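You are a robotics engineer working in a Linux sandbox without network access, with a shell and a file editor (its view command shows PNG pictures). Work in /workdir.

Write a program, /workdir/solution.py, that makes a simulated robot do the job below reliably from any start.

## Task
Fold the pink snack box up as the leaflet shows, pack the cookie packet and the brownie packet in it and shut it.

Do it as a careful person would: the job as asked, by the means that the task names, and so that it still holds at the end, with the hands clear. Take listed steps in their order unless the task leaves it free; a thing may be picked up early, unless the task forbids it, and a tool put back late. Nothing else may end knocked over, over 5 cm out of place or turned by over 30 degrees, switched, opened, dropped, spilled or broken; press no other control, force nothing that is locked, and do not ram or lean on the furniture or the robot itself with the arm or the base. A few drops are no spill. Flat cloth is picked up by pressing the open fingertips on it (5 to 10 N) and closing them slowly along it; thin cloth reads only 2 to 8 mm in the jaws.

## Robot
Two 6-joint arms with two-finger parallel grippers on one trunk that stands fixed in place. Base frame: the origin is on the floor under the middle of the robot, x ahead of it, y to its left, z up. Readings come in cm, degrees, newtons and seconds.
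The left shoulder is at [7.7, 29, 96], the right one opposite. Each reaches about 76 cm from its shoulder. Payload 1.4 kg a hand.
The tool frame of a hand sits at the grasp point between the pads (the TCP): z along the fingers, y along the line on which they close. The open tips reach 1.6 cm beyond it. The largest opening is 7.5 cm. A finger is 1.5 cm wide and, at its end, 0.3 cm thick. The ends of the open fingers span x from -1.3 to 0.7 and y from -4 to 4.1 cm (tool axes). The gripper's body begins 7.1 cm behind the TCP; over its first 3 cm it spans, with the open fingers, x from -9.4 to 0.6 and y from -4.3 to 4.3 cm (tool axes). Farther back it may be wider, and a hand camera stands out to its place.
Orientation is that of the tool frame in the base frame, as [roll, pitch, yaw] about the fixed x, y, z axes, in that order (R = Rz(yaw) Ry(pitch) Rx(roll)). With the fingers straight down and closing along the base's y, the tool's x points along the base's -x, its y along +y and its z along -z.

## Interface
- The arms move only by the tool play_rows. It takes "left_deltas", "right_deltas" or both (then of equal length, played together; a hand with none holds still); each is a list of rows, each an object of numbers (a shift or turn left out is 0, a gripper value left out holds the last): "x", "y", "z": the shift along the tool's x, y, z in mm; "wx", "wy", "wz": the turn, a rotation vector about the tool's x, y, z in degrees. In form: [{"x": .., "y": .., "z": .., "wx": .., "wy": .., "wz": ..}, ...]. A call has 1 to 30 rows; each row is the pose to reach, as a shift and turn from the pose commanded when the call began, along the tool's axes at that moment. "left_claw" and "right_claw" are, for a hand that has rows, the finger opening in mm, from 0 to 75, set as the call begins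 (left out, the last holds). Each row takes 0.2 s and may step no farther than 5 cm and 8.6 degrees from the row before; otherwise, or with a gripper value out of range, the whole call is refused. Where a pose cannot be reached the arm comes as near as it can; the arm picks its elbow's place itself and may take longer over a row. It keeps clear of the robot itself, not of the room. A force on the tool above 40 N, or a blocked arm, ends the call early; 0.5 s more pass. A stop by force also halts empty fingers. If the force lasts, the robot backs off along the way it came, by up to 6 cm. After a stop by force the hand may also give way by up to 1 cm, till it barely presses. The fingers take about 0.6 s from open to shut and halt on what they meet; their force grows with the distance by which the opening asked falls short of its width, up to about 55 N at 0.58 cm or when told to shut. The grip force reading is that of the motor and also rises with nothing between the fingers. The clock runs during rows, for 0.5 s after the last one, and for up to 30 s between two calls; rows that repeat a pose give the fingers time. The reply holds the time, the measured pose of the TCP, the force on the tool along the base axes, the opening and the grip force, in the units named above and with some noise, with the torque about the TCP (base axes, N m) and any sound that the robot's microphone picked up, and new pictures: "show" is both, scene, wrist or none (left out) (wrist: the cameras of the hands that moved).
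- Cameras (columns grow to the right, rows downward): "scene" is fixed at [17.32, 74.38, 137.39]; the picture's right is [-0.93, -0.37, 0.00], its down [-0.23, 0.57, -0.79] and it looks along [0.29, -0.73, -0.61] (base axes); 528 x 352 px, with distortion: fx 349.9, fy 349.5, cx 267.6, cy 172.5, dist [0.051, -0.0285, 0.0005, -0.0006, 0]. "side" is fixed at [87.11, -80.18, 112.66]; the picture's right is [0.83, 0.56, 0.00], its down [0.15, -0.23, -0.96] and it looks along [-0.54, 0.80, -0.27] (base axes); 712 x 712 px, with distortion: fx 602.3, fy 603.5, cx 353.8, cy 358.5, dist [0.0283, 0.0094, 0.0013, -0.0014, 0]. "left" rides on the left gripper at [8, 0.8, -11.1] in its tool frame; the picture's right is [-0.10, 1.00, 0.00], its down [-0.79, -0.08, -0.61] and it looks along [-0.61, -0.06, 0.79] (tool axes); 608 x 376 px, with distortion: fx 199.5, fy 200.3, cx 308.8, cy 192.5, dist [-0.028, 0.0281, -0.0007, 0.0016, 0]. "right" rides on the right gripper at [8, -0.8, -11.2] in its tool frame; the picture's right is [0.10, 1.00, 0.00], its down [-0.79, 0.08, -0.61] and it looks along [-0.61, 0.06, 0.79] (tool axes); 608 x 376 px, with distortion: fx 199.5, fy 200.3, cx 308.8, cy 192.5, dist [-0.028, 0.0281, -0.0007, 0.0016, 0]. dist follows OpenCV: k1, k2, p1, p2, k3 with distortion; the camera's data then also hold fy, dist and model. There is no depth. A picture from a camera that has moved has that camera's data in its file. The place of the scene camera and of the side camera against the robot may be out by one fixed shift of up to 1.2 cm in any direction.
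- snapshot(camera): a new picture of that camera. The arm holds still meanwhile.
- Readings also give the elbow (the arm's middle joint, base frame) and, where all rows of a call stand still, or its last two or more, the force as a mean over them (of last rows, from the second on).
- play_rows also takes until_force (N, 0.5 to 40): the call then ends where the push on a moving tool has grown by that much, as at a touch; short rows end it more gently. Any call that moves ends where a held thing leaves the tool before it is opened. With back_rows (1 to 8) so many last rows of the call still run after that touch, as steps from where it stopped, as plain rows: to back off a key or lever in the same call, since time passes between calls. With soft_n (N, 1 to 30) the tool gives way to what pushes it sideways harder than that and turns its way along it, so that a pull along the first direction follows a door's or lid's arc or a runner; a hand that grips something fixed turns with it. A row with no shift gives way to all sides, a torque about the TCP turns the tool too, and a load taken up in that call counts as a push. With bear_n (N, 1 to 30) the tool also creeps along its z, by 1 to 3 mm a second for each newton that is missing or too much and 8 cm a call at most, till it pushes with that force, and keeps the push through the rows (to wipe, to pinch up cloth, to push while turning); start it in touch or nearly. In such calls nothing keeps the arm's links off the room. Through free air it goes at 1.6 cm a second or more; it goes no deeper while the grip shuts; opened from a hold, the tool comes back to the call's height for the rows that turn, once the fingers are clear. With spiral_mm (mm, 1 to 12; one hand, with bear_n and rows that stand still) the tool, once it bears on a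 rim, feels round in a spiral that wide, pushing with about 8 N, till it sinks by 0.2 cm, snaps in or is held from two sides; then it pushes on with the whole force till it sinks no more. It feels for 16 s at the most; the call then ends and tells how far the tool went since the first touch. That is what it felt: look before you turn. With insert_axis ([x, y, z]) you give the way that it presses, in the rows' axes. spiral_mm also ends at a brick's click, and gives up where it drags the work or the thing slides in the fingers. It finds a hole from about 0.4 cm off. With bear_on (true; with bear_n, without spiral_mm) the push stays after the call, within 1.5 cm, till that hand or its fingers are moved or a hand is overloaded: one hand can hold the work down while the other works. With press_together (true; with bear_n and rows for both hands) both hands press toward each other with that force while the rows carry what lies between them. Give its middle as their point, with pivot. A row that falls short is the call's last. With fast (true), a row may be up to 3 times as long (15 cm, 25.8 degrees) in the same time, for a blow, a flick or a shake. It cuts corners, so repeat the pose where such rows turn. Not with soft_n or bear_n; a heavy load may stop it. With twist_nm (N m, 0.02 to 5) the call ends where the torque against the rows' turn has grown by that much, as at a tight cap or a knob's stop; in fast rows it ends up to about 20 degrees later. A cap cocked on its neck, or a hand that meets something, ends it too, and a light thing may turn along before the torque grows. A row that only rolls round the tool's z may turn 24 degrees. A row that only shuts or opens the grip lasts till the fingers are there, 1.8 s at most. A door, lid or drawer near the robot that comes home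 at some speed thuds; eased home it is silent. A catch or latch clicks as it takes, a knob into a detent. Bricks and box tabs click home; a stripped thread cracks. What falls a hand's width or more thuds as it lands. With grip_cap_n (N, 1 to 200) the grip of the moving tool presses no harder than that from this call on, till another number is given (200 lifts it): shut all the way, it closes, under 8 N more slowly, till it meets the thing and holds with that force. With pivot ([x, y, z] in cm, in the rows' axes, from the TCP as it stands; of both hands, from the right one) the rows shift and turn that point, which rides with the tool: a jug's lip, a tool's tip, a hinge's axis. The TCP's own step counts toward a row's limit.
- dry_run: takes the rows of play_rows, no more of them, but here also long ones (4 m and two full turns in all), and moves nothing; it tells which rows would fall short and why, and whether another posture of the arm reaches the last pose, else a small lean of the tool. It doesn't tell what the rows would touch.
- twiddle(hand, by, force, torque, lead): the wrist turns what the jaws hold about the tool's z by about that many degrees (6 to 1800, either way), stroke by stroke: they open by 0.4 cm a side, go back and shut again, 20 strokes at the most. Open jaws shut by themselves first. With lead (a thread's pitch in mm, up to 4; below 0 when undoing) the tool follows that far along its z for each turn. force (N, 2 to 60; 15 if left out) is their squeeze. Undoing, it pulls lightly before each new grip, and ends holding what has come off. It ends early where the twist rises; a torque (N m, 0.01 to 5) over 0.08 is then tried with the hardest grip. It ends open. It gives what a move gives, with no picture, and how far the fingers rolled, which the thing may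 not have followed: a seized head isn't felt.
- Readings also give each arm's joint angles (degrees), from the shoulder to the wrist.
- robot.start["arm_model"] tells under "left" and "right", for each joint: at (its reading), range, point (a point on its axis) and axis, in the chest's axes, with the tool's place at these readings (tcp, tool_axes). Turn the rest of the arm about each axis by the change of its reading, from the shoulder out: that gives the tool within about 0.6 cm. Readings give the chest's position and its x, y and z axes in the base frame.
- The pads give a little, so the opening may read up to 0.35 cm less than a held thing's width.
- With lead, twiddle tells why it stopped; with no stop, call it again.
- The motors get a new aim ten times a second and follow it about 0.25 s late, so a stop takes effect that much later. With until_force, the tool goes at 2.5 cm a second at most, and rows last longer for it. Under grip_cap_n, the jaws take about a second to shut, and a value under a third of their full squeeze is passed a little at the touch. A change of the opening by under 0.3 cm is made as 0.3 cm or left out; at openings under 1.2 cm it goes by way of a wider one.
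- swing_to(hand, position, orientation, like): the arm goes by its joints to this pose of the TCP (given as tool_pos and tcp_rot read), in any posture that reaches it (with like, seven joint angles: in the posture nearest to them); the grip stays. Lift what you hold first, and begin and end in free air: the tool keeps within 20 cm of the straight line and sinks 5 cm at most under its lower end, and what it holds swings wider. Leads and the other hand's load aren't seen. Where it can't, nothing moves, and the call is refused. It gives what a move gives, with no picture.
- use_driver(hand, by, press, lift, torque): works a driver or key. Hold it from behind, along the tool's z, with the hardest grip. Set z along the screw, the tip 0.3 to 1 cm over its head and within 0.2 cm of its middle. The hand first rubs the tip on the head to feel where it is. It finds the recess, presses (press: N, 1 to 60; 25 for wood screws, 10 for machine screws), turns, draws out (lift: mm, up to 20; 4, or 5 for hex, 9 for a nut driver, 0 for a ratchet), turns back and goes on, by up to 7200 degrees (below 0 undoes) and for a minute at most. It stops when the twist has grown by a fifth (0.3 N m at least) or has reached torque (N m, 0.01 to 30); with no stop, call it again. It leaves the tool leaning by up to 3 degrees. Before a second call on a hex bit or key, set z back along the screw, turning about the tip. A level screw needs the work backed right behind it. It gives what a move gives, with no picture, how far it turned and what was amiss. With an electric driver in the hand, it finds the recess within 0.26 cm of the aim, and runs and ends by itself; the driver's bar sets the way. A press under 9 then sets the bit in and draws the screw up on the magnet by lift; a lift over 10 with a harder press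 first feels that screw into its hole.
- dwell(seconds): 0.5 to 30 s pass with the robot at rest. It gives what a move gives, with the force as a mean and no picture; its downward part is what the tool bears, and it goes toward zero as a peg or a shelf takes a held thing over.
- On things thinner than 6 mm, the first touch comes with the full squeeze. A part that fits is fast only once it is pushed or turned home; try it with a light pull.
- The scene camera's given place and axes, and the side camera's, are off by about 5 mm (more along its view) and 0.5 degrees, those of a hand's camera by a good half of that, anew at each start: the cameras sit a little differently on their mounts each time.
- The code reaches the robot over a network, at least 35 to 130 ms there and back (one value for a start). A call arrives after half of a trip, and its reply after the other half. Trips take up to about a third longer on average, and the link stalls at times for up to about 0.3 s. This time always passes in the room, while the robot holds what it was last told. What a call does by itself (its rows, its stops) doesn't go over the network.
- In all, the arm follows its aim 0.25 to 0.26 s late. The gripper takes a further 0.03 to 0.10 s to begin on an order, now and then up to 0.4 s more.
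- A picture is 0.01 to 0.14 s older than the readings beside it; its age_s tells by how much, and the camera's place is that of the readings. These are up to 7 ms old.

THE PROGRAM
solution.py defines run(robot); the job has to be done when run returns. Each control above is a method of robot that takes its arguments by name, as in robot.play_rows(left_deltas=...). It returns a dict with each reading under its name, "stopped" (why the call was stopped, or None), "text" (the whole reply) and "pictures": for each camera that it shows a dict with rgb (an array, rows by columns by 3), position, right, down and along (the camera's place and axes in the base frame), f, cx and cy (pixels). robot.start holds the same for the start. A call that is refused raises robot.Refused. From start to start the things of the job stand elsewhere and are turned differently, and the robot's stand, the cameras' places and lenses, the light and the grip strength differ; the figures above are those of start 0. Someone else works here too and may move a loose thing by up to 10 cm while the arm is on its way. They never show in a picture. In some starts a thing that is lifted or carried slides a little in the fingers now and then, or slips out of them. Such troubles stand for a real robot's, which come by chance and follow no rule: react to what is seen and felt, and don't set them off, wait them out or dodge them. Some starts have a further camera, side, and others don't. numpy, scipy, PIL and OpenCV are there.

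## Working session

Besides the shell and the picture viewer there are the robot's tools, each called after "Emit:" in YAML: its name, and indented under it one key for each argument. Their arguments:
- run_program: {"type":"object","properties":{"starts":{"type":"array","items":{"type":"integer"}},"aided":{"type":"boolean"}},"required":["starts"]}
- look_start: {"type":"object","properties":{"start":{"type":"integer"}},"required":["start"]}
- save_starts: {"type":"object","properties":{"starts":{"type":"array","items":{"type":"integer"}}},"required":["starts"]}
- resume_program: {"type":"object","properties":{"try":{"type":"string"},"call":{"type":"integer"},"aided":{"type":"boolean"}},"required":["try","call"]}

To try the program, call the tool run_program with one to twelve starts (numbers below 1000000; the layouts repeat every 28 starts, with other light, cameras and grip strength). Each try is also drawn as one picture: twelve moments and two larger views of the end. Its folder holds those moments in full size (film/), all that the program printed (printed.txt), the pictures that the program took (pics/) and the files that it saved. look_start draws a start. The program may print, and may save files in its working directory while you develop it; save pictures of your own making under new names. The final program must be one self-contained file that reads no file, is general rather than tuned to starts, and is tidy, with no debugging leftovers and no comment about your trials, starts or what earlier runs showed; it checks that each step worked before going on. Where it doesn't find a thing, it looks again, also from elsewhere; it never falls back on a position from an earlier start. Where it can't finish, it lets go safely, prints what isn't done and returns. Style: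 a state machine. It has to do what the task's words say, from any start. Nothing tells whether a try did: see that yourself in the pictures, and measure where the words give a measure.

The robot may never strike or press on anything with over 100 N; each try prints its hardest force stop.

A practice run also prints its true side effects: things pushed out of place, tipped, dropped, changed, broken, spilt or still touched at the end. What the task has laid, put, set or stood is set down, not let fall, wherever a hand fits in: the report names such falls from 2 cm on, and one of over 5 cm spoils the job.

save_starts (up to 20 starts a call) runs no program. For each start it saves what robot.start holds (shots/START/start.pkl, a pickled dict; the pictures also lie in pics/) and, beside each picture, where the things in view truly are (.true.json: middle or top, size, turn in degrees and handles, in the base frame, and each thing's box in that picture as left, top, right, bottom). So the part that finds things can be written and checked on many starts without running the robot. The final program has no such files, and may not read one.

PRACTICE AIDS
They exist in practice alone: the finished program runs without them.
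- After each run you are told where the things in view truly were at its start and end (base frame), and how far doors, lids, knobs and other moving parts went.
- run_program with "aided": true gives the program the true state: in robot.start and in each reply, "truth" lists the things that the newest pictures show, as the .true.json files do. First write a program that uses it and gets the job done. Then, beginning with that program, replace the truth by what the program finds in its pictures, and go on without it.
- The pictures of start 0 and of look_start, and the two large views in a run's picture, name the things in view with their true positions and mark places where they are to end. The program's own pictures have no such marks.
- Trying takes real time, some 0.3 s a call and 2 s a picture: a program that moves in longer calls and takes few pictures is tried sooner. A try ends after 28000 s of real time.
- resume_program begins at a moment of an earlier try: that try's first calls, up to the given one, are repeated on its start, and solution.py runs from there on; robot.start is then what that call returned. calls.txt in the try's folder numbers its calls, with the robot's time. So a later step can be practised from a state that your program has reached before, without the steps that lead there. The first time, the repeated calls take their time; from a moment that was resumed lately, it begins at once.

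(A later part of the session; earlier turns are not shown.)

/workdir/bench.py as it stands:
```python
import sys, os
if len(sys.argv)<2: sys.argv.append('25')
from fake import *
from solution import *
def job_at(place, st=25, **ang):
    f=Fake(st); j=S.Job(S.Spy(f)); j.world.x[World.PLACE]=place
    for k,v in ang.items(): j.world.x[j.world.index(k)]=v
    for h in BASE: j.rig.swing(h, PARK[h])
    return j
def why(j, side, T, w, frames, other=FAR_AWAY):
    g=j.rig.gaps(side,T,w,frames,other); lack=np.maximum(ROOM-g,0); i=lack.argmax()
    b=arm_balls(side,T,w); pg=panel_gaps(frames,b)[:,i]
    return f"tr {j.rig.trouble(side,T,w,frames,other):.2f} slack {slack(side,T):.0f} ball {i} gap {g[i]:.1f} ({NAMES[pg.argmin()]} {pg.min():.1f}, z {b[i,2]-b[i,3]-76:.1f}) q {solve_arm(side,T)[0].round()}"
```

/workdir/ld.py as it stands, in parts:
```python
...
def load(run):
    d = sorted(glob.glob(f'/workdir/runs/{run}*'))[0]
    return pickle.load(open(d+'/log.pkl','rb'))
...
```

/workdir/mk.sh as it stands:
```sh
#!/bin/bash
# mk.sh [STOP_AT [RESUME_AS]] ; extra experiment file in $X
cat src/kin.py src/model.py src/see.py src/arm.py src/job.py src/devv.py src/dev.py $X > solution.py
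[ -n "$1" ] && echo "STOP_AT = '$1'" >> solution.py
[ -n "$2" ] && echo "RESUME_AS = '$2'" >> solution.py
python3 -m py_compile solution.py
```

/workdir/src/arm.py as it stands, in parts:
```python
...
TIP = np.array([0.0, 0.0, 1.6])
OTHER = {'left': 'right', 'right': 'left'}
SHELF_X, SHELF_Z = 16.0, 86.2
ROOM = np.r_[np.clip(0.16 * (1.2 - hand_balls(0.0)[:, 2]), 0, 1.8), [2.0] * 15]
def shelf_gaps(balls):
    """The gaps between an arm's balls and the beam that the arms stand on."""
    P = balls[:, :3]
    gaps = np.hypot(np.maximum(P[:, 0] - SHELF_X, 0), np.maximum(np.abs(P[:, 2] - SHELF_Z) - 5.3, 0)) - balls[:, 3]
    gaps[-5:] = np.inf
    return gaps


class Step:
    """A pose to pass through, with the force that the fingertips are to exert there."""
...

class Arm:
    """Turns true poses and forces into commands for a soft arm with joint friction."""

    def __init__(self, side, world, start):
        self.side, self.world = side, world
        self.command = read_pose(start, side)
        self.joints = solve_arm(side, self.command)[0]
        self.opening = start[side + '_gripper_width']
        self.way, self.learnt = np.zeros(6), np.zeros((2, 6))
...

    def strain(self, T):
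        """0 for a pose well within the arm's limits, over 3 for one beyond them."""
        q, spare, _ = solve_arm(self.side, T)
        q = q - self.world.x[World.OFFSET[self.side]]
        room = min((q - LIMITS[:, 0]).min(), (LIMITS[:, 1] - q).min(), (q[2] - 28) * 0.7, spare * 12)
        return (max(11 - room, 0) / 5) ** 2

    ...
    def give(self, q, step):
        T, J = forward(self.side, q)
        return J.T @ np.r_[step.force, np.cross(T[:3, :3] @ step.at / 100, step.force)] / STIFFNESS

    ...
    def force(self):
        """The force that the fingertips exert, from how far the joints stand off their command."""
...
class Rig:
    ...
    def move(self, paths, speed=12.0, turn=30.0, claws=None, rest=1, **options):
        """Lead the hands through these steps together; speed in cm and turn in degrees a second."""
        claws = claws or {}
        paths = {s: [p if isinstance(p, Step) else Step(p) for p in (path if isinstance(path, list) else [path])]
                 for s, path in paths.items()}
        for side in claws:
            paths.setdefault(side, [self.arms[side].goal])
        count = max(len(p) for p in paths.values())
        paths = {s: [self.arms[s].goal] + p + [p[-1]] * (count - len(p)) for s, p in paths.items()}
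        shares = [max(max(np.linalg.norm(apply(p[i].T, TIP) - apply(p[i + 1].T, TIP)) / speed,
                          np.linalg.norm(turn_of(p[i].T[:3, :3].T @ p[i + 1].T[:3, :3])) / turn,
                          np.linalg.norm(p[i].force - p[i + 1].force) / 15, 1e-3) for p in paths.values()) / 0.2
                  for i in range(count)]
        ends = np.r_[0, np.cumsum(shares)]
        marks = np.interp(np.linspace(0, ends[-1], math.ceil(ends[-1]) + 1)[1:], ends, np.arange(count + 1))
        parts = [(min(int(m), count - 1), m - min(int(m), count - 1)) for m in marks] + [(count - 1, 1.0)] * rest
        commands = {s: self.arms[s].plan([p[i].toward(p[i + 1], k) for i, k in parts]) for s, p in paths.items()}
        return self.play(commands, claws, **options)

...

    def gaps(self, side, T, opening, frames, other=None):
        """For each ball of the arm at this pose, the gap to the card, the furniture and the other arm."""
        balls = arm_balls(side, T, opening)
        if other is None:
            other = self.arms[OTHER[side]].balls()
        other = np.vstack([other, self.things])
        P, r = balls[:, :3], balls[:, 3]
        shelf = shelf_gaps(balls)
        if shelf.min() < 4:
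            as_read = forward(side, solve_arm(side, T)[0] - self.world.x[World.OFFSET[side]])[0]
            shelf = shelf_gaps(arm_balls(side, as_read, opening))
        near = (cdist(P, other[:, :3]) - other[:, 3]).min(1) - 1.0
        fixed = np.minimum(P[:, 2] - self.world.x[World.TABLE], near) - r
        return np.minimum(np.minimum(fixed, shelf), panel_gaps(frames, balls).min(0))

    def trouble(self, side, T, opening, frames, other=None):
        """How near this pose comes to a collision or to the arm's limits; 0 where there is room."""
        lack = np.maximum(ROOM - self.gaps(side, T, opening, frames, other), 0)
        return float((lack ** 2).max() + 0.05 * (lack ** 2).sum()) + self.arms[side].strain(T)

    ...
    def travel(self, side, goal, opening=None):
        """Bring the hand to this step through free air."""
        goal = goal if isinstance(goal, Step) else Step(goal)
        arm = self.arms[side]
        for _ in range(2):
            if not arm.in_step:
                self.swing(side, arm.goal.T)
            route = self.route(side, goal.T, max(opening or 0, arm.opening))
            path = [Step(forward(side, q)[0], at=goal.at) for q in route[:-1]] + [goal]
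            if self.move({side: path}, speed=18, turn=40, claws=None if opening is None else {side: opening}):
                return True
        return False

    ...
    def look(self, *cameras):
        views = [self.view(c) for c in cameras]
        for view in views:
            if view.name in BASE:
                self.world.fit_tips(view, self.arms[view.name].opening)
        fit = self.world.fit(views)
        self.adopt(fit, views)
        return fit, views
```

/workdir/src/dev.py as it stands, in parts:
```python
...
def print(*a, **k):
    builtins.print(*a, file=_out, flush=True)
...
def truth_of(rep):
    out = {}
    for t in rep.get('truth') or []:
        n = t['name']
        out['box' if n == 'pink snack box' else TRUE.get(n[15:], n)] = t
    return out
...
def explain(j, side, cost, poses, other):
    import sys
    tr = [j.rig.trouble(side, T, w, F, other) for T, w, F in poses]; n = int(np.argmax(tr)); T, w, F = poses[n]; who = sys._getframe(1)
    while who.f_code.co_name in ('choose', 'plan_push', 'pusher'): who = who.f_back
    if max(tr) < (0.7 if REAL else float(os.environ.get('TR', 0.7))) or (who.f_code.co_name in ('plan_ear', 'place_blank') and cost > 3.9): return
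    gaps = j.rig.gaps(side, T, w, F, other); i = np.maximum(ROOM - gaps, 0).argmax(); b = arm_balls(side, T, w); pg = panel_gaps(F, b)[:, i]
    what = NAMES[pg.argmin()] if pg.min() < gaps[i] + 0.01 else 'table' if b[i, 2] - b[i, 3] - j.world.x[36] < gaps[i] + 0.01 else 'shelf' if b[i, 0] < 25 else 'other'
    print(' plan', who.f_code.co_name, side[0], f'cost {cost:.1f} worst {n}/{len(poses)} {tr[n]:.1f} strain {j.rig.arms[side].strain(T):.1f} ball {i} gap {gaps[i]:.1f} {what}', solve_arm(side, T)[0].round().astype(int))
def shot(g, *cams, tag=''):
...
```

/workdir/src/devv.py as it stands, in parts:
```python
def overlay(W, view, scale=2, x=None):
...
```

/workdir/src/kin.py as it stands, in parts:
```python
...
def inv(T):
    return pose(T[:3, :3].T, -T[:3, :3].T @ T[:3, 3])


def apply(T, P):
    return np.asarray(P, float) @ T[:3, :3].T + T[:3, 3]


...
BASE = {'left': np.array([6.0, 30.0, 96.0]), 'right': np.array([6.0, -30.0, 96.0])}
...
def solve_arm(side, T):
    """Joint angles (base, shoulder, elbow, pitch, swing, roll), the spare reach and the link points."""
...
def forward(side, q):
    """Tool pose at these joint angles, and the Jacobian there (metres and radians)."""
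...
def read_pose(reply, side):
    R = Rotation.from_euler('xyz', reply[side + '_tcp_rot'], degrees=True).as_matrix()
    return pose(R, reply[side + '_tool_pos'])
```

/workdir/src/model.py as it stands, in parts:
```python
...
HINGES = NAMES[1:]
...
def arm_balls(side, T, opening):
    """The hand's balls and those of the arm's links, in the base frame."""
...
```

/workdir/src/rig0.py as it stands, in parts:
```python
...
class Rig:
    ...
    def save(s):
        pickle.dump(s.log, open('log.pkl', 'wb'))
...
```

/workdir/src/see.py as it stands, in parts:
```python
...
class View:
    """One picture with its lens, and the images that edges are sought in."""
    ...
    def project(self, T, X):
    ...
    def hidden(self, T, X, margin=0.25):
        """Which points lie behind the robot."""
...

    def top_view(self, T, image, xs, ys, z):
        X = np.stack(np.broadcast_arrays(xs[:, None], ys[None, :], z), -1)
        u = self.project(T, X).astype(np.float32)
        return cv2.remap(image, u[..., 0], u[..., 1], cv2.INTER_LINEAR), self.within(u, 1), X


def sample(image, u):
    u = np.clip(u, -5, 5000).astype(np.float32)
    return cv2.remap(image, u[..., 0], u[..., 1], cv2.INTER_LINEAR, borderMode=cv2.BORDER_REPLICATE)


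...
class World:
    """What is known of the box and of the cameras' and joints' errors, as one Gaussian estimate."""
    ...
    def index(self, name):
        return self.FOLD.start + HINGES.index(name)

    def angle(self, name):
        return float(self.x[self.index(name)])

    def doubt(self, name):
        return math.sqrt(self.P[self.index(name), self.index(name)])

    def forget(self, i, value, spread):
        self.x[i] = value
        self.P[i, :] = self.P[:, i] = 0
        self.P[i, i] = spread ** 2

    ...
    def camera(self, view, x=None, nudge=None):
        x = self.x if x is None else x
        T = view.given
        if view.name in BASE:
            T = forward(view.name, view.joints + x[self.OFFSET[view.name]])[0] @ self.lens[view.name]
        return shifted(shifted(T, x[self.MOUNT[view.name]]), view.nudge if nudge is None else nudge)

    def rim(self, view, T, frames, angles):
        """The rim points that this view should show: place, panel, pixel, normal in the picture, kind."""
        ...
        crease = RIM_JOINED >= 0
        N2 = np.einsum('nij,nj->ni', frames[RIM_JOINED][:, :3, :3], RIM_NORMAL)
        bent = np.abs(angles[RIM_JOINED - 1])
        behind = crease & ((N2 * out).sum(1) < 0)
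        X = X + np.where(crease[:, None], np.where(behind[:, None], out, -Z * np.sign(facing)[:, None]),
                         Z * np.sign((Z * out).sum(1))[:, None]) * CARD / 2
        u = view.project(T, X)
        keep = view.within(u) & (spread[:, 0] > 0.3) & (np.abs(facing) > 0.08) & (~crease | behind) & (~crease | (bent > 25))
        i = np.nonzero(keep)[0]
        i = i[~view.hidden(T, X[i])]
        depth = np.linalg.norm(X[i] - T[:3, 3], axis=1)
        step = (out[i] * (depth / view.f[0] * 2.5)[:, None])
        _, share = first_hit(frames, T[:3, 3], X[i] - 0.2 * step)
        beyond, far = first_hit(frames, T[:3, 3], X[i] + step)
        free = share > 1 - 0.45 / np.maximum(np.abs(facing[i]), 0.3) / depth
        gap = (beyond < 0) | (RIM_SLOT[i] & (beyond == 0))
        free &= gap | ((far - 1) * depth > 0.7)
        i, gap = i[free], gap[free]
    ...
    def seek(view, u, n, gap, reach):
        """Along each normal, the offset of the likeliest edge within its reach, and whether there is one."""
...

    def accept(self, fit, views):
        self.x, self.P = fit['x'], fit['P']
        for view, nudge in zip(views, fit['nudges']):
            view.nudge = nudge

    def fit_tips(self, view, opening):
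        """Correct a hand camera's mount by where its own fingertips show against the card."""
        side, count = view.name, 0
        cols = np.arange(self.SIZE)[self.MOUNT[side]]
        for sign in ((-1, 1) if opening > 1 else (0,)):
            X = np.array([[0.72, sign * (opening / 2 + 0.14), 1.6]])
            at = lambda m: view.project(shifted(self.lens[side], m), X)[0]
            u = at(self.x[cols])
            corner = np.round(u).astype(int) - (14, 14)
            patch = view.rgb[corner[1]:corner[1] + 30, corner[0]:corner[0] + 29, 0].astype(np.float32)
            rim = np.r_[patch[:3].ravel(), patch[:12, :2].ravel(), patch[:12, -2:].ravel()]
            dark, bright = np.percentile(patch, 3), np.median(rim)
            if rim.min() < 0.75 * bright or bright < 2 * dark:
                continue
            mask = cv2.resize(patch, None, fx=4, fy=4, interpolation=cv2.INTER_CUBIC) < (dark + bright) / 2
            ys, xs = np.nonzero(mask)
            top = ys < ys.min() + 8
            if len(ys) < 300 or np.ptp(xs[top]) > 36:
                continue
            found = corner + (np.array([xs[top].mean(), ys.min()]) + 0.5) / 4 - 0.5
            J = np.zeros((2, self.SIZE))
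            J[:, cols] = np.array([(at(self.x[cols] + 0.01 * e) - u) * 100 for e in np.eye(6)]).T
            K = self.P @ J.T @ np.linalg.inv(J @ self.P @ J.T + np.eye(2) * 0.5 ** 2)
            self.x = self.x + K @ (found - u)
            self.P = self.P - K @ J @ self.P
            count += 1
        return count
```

```bash
cd /workdir; for d in $(ls -d runs/* | tail -2); do echo $d; cat $d/out.txt | cut -c1-170; done
```

```text
runs/015_start21
== 17 t32 -> lift_ear box=37.5,7.9,-97
plan_ear ('ear_fL', 'left') 0.12 [ 0.12  0.   -0.99] holder [ 5.49 -7.57  0.4 ] [ 0.2   0.06 -0.98]
25   >> right hand out of reach, approached as far as the arm can: row 4 (row 4: the arm would meet the robot's body; short by 0.3 cm and 1.0 degrees)
25 press r 5.8,-8.4,-0.1 F 0,-0,-0 w 0.0 
27 look  l 0.85 n108 d 0.4,-0.1,-0.4 
33 touch -0.07 l -14.7,-8.3,0.1 F 0,-0,-8 w 4.98 
34 push l -14.0,-8.4,0.1 F 3,0,-1 w 5.02 
35 lift l -13.1,-8.4,3.3 F 2,-0,0 w 5.02 efL=33
36 stand l -11.7,-8.5,4.5 F 10,-1,-8 w 5.09 efL=50
39 look  l 0.72 n110 d 0.4,0.0,-0.8 efL=44/24
== 41 t73 -> place_blank efL=24 box=37.3,7.7,-96
place ear_fL left [0.98 0.17 0.  ] 85 (35, 62) 1 1 1.27 [  38.    9. -100.] 0.0
43 look  l 0.81 n92 d 0.5,0.0,-1.2 efL=44/24
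45 round l -11.6,-9.4,3.0 F 0,1,-0 w 2.58 efL=4 box=37.6,5.5,-94
46 shut l -11.6,-9.1,3.0 F -1,-0,1 w 0.0 efL=15 box=37.6,5.4,-94
47 look  l 0.67 n90 d 0.3,2.1,-2.2 efL=46/15
== 48 t83 -> None efL=15 box=37.6,5.4,-94
runs/015_start53
== 17 t30 -> lift_ear box=45.2,7.1,-106
plan_ear ('ear_fL', 'left') 0.12 [ 0.12  0.   -0.99] holder [ 5.47 -7.57  0.4 ] [ 0.21  0.03 -0.98]
25 press r 5.7,-8.4,-0.0 F -0,0,-10 w 0.0 
27 look  l 0.88 n108 d 0.3,-0.0,-0.6 
33 touch 0.67 l -14.7,-8.2,-0.7 F 0,-0,-3 w 4.99 
34 push l -14.4,-8.2,-0.6 F 3,-0,-1 w 5.04 
35 lift l -13.0,-8.2,2.6 F 2,-0,-1 w 5.02 efL=34
36 stand l -10.2,-8.1,4.6 F 7,0,-10 w 5.04 efL=68
39 look  l 0.92 n114 d 0.4,0.1,-0.6 efL=38/34
== 40 t70 -> place_blank efL=34 box=45.2,7.1,-106
place ear_fL left [0.77 0.64 0.  ] 65 (45, 70) 2 2 0.16 [ 42.   6. -95.] 0.0
42 look  l 0.88 n103 d 0.3,-0.0,-0.7 efL=38/34
44 round l -12.0,-8.7,3.0 F 0,0,-0 w 2.59 
45 shut l -12.0,-8.6,2.9 F -0,-1,-0 w 0.19 efL=37 box=45.3,7.0,-106
46 look  l 0.85 n94 d 0.3,-0.6,-0.8 
47 carried l -11.0,-9.1,4.5 F -0,1,-1 w 0.19 oR=1 efL=63 box=45.0,7.2,-106,t1,z76.4
48 carried l -11.0,-9.4,4.3 F -1,0,1 w 0.19 oR=0 efL=64 box=41.0,6.5,-95
49 look  l 0.88 n162 d 0.3,-0.4,-1.3 
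== 50 t85 -> raise_front efL=64 box=41.0,6.6,-94
52 carried l -10.6,-9.1,3.9 F -1,-1,2 w 0.19 F=-2 ebR=1 oR=2 tR=1 iR=1 wR=1 efL=41 box=40.9,7.4,-94,t23,z83.6
53 under r 9.0,15.9,-4.0 F -0,0,0 w 0.0 box=40.8,7.4,-94,t23,z83.6
54 carried l -10.5,-2.5,4.3 F -0,-2,-0 w 0.19 F=40 B=2 oR=0 efL=63 box=42.3,6.0,-95,t2,z76.3
 plan raise_front r cost 1.4 worst 0/2 0.9 strain 0.0 ball 48 gap 0.6 other [  9  66  75 -16 158  27]
55 tipped r 8.8,17.0,3.0 F 0,-0,0 w 0.0 box=42.2,6.0,-95,t2,z76.3
58 carried l -10.5,-4.3,5.2 F -1,0,1 w 0.19 F=23 B=1 efL=62 box=41.8,6.2,-95,t2,z76.5
61 look  l 0.52 n148 d 0.2,0.2,-0.6 F=36 efL=62/34
== 62 t126 -> raise_back ebR=1 tR=1 iR=1 wR=1 efL=34 box=41.8,5.2,-93
67 press l -4.1,-2.3,-1.2 F 0,-4,-8 w 0.0 F=21 box=42.0,5.2,-93
69 look  l+r 0.25 n116 d 0.1,0.5,-0.9 F=35/21 B=36/-0 lid=4/0 efL=68/34
 plan raise_back r cost 1.8 worst 0/4 0.8 strain 0.0 ball 48 gap 0.6 other [  9  67  71 -12 160  25]
70 rod 125 r 9.0,-0.1,9.1 F 0,-0,-1 w 0.0 
71 held 5 r 9.0,-0.1,9.0 F 0,-0,-0 w 0.0 
72 back r 9.0,14.1,7.5 F 0,-0,0 w 0.0 
74 held 10 r 9.2,-0.2,9.0 F -1,-0,-1 w 0.0 
75 back r 9.0,14.0,7.5 F 0,-0,0 w 0.0 
77 held 15 r 9.2,-0.2,9.0 F -1,-0,-1 w 0.0 
78 back r 9.0,13.9,7.4 F 1,-0,0 w 0.0 
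80 held 30 r 9.0,-0.1,9.1 F -0,-0,-1 w 0.0 
81 back r 8.9,13.8,7.4 F 1,-1,-0 w 0.0 
84 held 60 r 9.2,-0.4,9.1 F -1,-0,-1 w 0.0 
85 back r 9.0,13.8,7.4 F 0,-0,0 w 0.0 
88 look  l+r 0.28 n109 d 0.1,0.5,-0.7 F=35/21 B=85/0 efL=68/34
== 89 t301 -> take_front F=21 ebR=1 wR=1 efL=34 box=42.0,5.2,-93
97 press l -6.2,1.5,-0.5 F 0,-0,-10 w 0.0 
99 look  r 0.35 n115 d 0.3,0.4,-0.5 F=35/21 B=74/0 efL=68/34
101 scooped r 5.0,-7.4,4.1 F 0,4,0 w 4.49 F=27 box=42.3,5.1,-91
102 shut r 4.4,-4.7,5.0 F 0,1,0 w 0.0 F=20 box=42.9,5.0,-89
== 102 t326 -> None F=20 tR=1 iR=1 efL=34 box=42.9,5.0,-89
```

```bash
cd /workdir
cat > t3.py <<'E'
from bench import *
import pickle
for d in ('015_start21','015_start53'):
    L=pickle.load(open(f'runs/{d}/log.pkl','rb')); W=World(L[0])
    print(d, 'mountL', L[28]['x'][12:18].round(2), 'offL', L[28]['x'][:6].round(1), 'table', L[28]['x'][36].round(2))
    last=None
    for e in L[:34]:
        if 'time' in e: last=e
        if e['call']=='snapshot':
            cam=list(e['pictures'])[0]; v=View(cam,e['pictures'][cam]); W.x=e['x'].copy(); W.P=e['P'].astype(float); m=W.x[World.MOUNT[cam]].copy()
            n=W.fit_tips(v,last[cam+'_gripper_width']); print(' ',e['n'],cam,'w',last[cam+'_gripper_width'],'tips',n,(W.x[World.MOUNT[cam]]-m).round(2), np.sqrt(np.diag(W.P))[World.MOUNT[cam]][3:].round(2))
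    for h,r in (('right',range(19,26)),('left',range(26,35))):
        print(h,[(e['n'],round(apply(read_pose(e,h),TIP)[2],2),round(apply(e['cmd'][h],TIP)[2],2),e[h+'_contact_force'][2]) for e in L if e['n'] in r and 'time' in e])
L=pickle.load(open(f'runs/015_start21/log.pkl','rb')); e=L[25]
for X in (read_pose(e,'right'),e['cmd']['right']):
    b=arm_balls('right',X,0); g=shelf_gaps(b); print(g.min().round(1),g.argmin(),b[g.argmin()].round(1))
E
python3 t3.py 2>&1 | sed 's/np.float64//g'
```

```text
015_start21 mountL [-0.02 -0.03  0.01  0.14  0.26  0.28] offL [-1.6 -0.8  0.7 -2.4  2.7 -0.9] table 76.0
  5 right w 7.49 tips 1 [-0.06  0.1   0.03  0.14  0.1  -0.03] [0.12 0.11 0.24]
  7 right w 0.0 tips 1 [ 0.07  0.11 -1.18 -0.58  0.4  -1.59] [0.1  0.1  0.15]
  9 right w 7.49 tips 1 [-0.11  0.57  1.03  0.1  -0.27  1.25] [0.09 0.08 0.1 ]
  12 left w 7.49 tips 2 [-0.16  0.09  0.    0.11  0.22  0.28] [0.1  0.1  0.09]
  14 left w 0.0 tips 1 [ 0.    0.01 -0.   -0.    0.01  0.  ] [0.1  0.09 0.09]
  16 left w 7.49 tips 2 [ 0.   -0.02  0.06  0.    0.   -0.  ] [0.08 0.08 0.06]
  27 left w 5.02 tips 1 [ 0.    0.01 -0.01 -0.01  0.   -0.01] [0.07 0.06 0.06]
right [(19, (95.46), (96.22), -2.4), (20, (79.33), (78.95), 0.0), (21, (77.48), (76.53), 0.2), (22, (77.45), (76.98), 0.2), (23, (76.55), (75.31), 4.4), (24, (76.5), (74.87), 7.0), (25, (76.4), (72.99), 11.9)]
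left [(26, (78.97), (78.46), 1.0), (28, (77.25), (76.58), 2.6), (29, (77.13), (76.71), 0.8), (30, (77.34), (77.91), -2.3), (31, (77.2), (77.55), -0.8), (32, (76.41), (75.32), 10.6), (33, (76.4), (74.88), 12.1), (34, (76.47), (76.21), 3.0)]
015_start53 mountL [-0.08  0.26 -0.73 -0.31 -0.01 -1.11] offL [-1.8 -0.4  1.2 -4.1  3.   1.8] table 76.17
  5 right w 7.49 tips 0 [0. 0. 0. 0. 0. 0.] [0.25 0.25 0.25]
  7 right w 0.0 tips 1 [-0.1  -0.08 -0.01 -0.12  0.12  0.01] [0.1  0.1  0.23]
  9 right w 7.49 tips 1 [-0.02  0.02 -0.02  0.01 -0.02  0.14] [0.09 0.09 0.15]
  12 left w 7.49 tips 2 [ 0.   -0.14 -1.   -0.42  0.16 -1.46] [0.1  0.1  0.08]
  14 left w 0.0 tips 1 [ 0.19  0.14  0.03  0.08 -0.01  0.02] [0.1  0.09 0.08]
  16 left w 7.49 tips 1 [ 0.02  0.01 -0.07 -0.   -0.    0.01] [0.09 0.08 0.08]
  27 left w 4.99 tips 1 [ 0.02  0.03  0.26  0.08 -0.07  0.27] [0.07 0.06 0.07]
right [(19, (95.42), (96.13), -0.8), (20, (79.12), (78.86), 0.4), (21, (77.5), (76.39), 1.4), (22, (77.52), (76.97), -0.6), (23, (76.7), (75.3), 3.6), (24, (76.66), (74.85), 4.9), (25, (76.52), (72.42), 13.7)]
left [(26, (79.79), (78.94), 1.4), (28, (77.93), (77.05), 2.0), (29, (78.07), (78.02), -0.5), (30, (78.06), (77.95), -0.2), (31, (76.67), (75.84), 1.7), (32, (76.45), (75.39), 5.3), (33, (76.44), (74.94), 7.0), (34, (76.51), (76.54), 3.1)]
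1.9 71 [19.6  6.2 88.2  1.7]
1.1 71 [18.8  4.4 84.8  1.7]
```

```bash
cd /workdir; cat > t3.py <<'E'
from bench import *
import pickle
from PIL import Image
tiles=[]
for d,ns in (('015_start21',(5,7,9,12)),('015_start53',(5,12,16,27))):
    L=pickle.load(open(f'runs/{d}/log.pkl','rb')); W=World(L[0])
    for e in L[:34]:
        if 'time' in e: last=e
        if e['n'] in ns:
            cam=list(e['pictures'])[0]; v=View(cam,e['pictures'][cam]); w=last[cam+'_gripper_width']
            for sign in (-1,1):
                u=v.project(W.lens[cam],np.array([[0.72, sign*(w/2+.14)*(w>1),1.6]]))[0]; c=np.round(u).astype(int)-(18,18)
                p=cv2.resize(v.rgb[c[1]:c[1]+37,c[0]:c[0]+37],None,fx=4,fy=4,interpolation=cv2.INTER_CUBIC)
                cv2.circle(p,tuple(((u-c+.5)*4).astype(int).tolist()),2,(0,255,0),-1); tiles.append(p)
Image.fromarray(np.vstack([np.hstack(tiles[:8]),np.hstack(tiles[8:])])).save('v/a.png')
E
python3 t3.py
```

```text
(no output)
```

View /workdir/v/a.png

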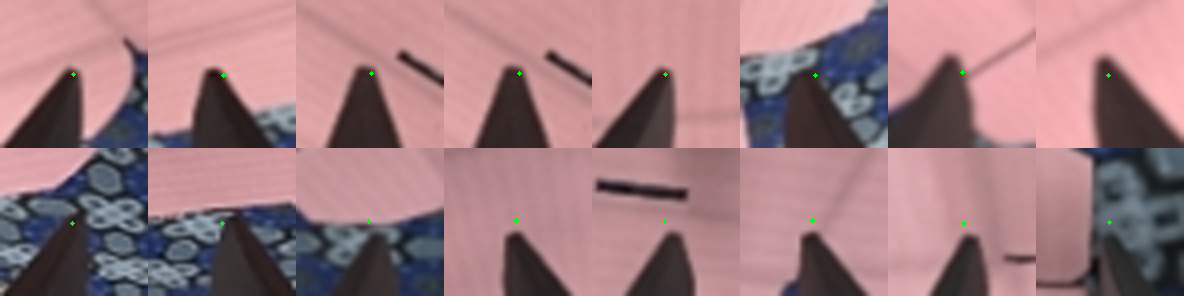

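```bash
cd /workdir; python3 - <<'E'
s=open('src/see.py').read()
a=s.index("            corner = np.round(u).astype(int) - (14, 14)"); b=s.index("            self.x = self.x + K @ (found - u)")
s=s[:a]+'''            found = view.fingertip(u)
            if found is None:
                continue
            J = np.zeros((2, self.SIZE))
            J[:, cols] = np.array([(at(self.x[cols] + 0.01 * e) - u) * 100 for e in np.eye(6)]).T
            weight = np.linalg.inv(J @ self.P @ J.T + np.eye(2) * 0.5 ** 2)
            if (found - u) @ weight @ (found - u) > 12:
                continue
            K = self.P @ J.T @ weight
'''+s[b:]
s=s.replace('''    def top_view(self''','''    def fingertip(self, near):
        """The pixel of a dark fingertip that stands out clearly against the card near this one, or None."""
        corner = np.round(near).astype(int) - (14, 14)
        patch = self.rgb[corner[1]:corner[1] + 30, corner[0]:corner[0] + 29, 0].astype(np.float32)
        dark, bright = np.percentile(patch, (3, 80))
        mask = cv2.resize(patch, None, fx=4, fy=4, interpolation=cv2.INTER_CUBIC) < (dark + bright) / 2
        labels = cv2.connectedComponents(mask.astype(np.uint8))[1]
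        label = np.bincount(labels[-12, 36:80], minlength=2)[1:].argmax() + 1
        ys, xs = np.nonzero(labels == label)
        if bright < 2 * dark or len(ys) < 300 or not 12 < ys.min() < 90:
            return None
        top, wedge = ys < ys.min() + 8, ys < ys.min() + 20
        tip = corner + (np.array([xs[top].mean(), ys.min()]) + 0.5) / 4 - 0.5
        around = sample(self.pink, (tip + np.array([(-5, 0), (-3, -3), (0, -4), (3, -3), (5, 0)]))[None])
        return tip if np.ptp(xs[top]) < 28 and np.ptp(xs[wedge]) < 44 and around.min() > 0.5 else None

    def top_view(self''')
s=s.replace('''    def accept(self, fit, views):''','''    def agreement(self, views, nudges, x):
        """How many more of the rim points show where this estimate has them than don't."""
        frames, score = self.frames(x), 0.0
        for view, nudge in zip(views, nudges):
            _, _, u, n, gap, weight = self.rim(view, self.camera(view, x, nudge), frames, x[self.FOLD])
            if len(u):
                d, found = self.seek(view, u, n, gap, np.full(len(u), 4.0))
                score += (weight * np.where(gap, 1.0, 0.5) * (1.5 * found * np.exp(-(d / 3) ** 2) - 0.5)).sum()
        return score

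    def search(self, views):
        """A fit, for which each fold that is in doubt is also tried at angles far from the expected one."""
        fit = self.fit(views)
        for name in [n for n in HINGES if self.doubt(n) > 3.5]:
            i, x, scores = self.index(name), fit['x'].copy(), {}
            for x[i] in np.arange(max(self.x[i] - 6 * self.doubt(name), -4), self.x[i] + 6 * self.doubt(name), 3.0):
                scores[x[i]] = self.agreement(views, fit['nudges'], x)
            best = max(scores, key=scores.get)
            if abs(best - fit['x'][i]) > 3 and scores[best] > self.agreement(views, fit['nudges'], fit['x']) + 2:
                self.forget(i, best, 3.5)
                fit = self.fit(views)
        return fit

    def accept(self, fit, views):''')
s=s.replace('''        i = np.nonzero(keep)[0]
        i = i[~view.hidden(T, X[i])]''','''        i = np.nonzero(keep)[0]
        i = i[~view.hidden(T, X[i])]''')
open('src/see.py','w').write(s)
s=open('src/arm.py').read()
s=s.replace("fit = self.world.fit(views)","fit = self.world.search(views)").replace("SHELF_X, SHELF_Z = 16.0","SHELF_X, SHELF_Z = 16.7")
s=s.replace('''    def strain(self, T):
        """0 for a pose well within the arm's limits, over 3 for one beyond them."""
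        q, spare, _ = solve_arm(self.side, T)
        q = q - self.world.x[World.OFFSET[self.side]]
''','''    def ordered(self, step):
        """The joint angles that would be ordered for this step, and the reach that it leaves to spare."""
        q, spare, _ = solve_arm(self.side, step.T)
        q = q - self.world.x[World.OFFSET[self.side]]
        return q + self.give(q, step) if step.force.any() else q, spare

    def strain(self, step):
        """0 for a step well within the arm's limits, over 3 for one beyond them."""
        q, spare = self.ordered(as_step(step))
''')
s=s.replace('''class Arm:''','''def as_step(step):
    return step if isinstance(step, Step) else Step(step)


class Arm:''')
s=s.replace("[p if isinstance(p, Step) else Step(p) for p in (path","[as_step(p) for p in (path").replace("goal = goal if isinstance(goal, Step) else Step(goal)","goal = as_step(goal)")
s=s.replace('''    def gaps(self, side, T, opening, frames, other=None):
        """For each ball of the arm at this pose, the gap to the card, the furniture and the other arm."""
        balls = arm_balls(side, T, opening)''','''    def gaps(self, side, step, opening, frames, other=None):
        """For each ball of the arm at this step, the gap to the card, the furniture and the other arm."""
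        step = as_step(step)
        balls = arm_balls(side, step.T, opening)''')
s=s.replace('''        if shelf.min() < 4:
            as_read = forward(side, solve_arm(side, T)[0] - self.world.x[World.OFFSET[side]])[0]
            shelf = shelf_gaps(arm_balls(side, as_read, opening))''','''        if shelf.min() < 4 + np.linalg.norm(step.force) / 2:
            shelf = shelf_gaps(arm_balls(side, forward(side, self.arms[side].ordered(step)[0])[0], opening))''')
s=s.replace('''    def trouble(self, side, T, opening, frames, other=None):
        """How near this pose comes''','''    def trouble(self, side, step, opening, frames, other=None):
        """How near this step comes''').replace("ROOM - self.gaps(side, T, opening","ROOM - self.gaps(side, step, opening").replace("self.arms[side].strain(T)","self.arms[side].strain(step)")
open('src/arm.py','w').write(s)
d=open('src/dev.py').read()
d=d.replace("b = arm_balls(side, T, w); pg","S_ = T; T = as_step(T).T; b = arm_balls(side, T, w); pg").replace("j.rig.arms[side].strain(T)","j.rig.arms[side].strain(S_)")
open('src/dev.py','w').write(d)
E
./mk.sh; cat > vt.py <<'E'
# replay logged looks offline: python3 vt.py run call...   (prior = logged state before the look)
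import sys; args=sys.argv[1:]; sys.argv=sys.argv[:1]
from bench import *
import pickle
from PIL import Image
L=pickle.load(open(f'runs/{args[0]}/log.pkl','rb')); W=World(L[0]); N={e['n']:e for e in L}; tiles=[]
for a in args[1:]:
    ns=[int(v) for v in a.split('+')]; e=N[ns[0]]; W.x=e['x'].copy(); W.P=e['P'].astype(float); W.P=(W.P+W.P.T)/2+np.eye(W.SIZE)*1e-6; views=[]
    for n in ns:
        cam=list(N[n]['pictures'])[0]; v=View(cam,N[n]['pictures'][cam]); v.balls=N[n]['balls']
        if cam in BASE: v.joints=solve_arm(cam,v.given@inv(W.lens[cam]))[0]
        views.append(v)
    prior={k:W.angle(k) for k in HINGES if W.doubt(k)>1}; t0=time.time()
    fit=W.search(views); W.accept(fit,views); t=truth_of(N[ns[-1]])
    sys.stdout.write(f"{a} {fit['share']:.2f} n{fit['seen'].sum():.0f} {time.time()-t0:.1f}s tip {W.x[W.TIP].round(1)} "+' '.join(f"{k} {p:.0f}>{W.angle(k):.0f}±{W.doubt(k):.0f}/{t[k]['now'] if k in t else '?'}" for k,p in prior.items())+'\n')
    tiles+=[cv2.resize(overlay(W,v,2),(790,488)) for v in views]
if len(tiles)%2: tiles.append(tiles[0]*0)
Image.fromarray(np.vstack([np.hstack(tiles[i:i+2]) for i in range(0,min(len(tiles),4),2)])).save('v/a.png')
E
python3 vt.py 015_start21 39 43 47;  python3 vt.py 015_start53 39 61 68+69 99
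cat > t3.py <<'E'
from bench import *
import pickle
for d in ('015_start21','015_start53'):
    L=pickle.load(open(f'runs/{d}/log.pkl','rb')); W=World(L[0]); out=''
    for e in L:
        if 'time' in e: last=e
        if e['call']=='snapshot':
            cam=list(e['pictures'])[0]; out+=f" {cam[0]}{W.fit_tips(View(cam,e['pictures'][cam]),last[cam+'_gripper_width'])}"
    print(out, W.x[12:24].round(2))
E
python3 t3.py
```

```text
39 0.86 n111 0.9s tip [-0. -0. -0.] ear_fL 55>27±1/24.3
43 0.82 n103 0.8s tip [-0. -0. -0.] ear_fL 44>27±1/24.3
47 0.65 n91 0.8s tip [-0. -0. -0.] ear_fL 44>46±1/15.1
39 0.92 n113 1.1s tip [-0. -0.  0.] ear_fL 55>38±1/34.4
61 0.55 n158 2.2s tip [12.9  0.   1.4] front 42>36±1/? back 2>2±2/0.0 ear_fL 62>36±1/34.5
68+69 0.33 n103 1.9s tip [-0. -0. -0.] front 36>36±1/21.2 back 36>34±2/-0.0 lid 4>4±2/0.1 ear_fL 62>56±4/34.4
99 0.44 n90 1.2s tip [ 0. -0. -0.] back 85>94±4/0.0 lid 0>0±2/?
 r2 r1 r1 l2 l1 l2 l1 l2 l1 l0 [-0.16  0.09  0.01  0.11  0.23  0.28 -0.07  0.06  0.03  0.09  0.12 -0.23]
 r0 r1 r1 l1 l1 l2 l1 l2 l1 l0 l0 l2 l0 r0 l0 r0 r1 [ 0.13 -0.08  0.12 -0.06 -0.15 -0.27 -0.09 -0.05 -0.02 -0.12  0.12  0.22]
```

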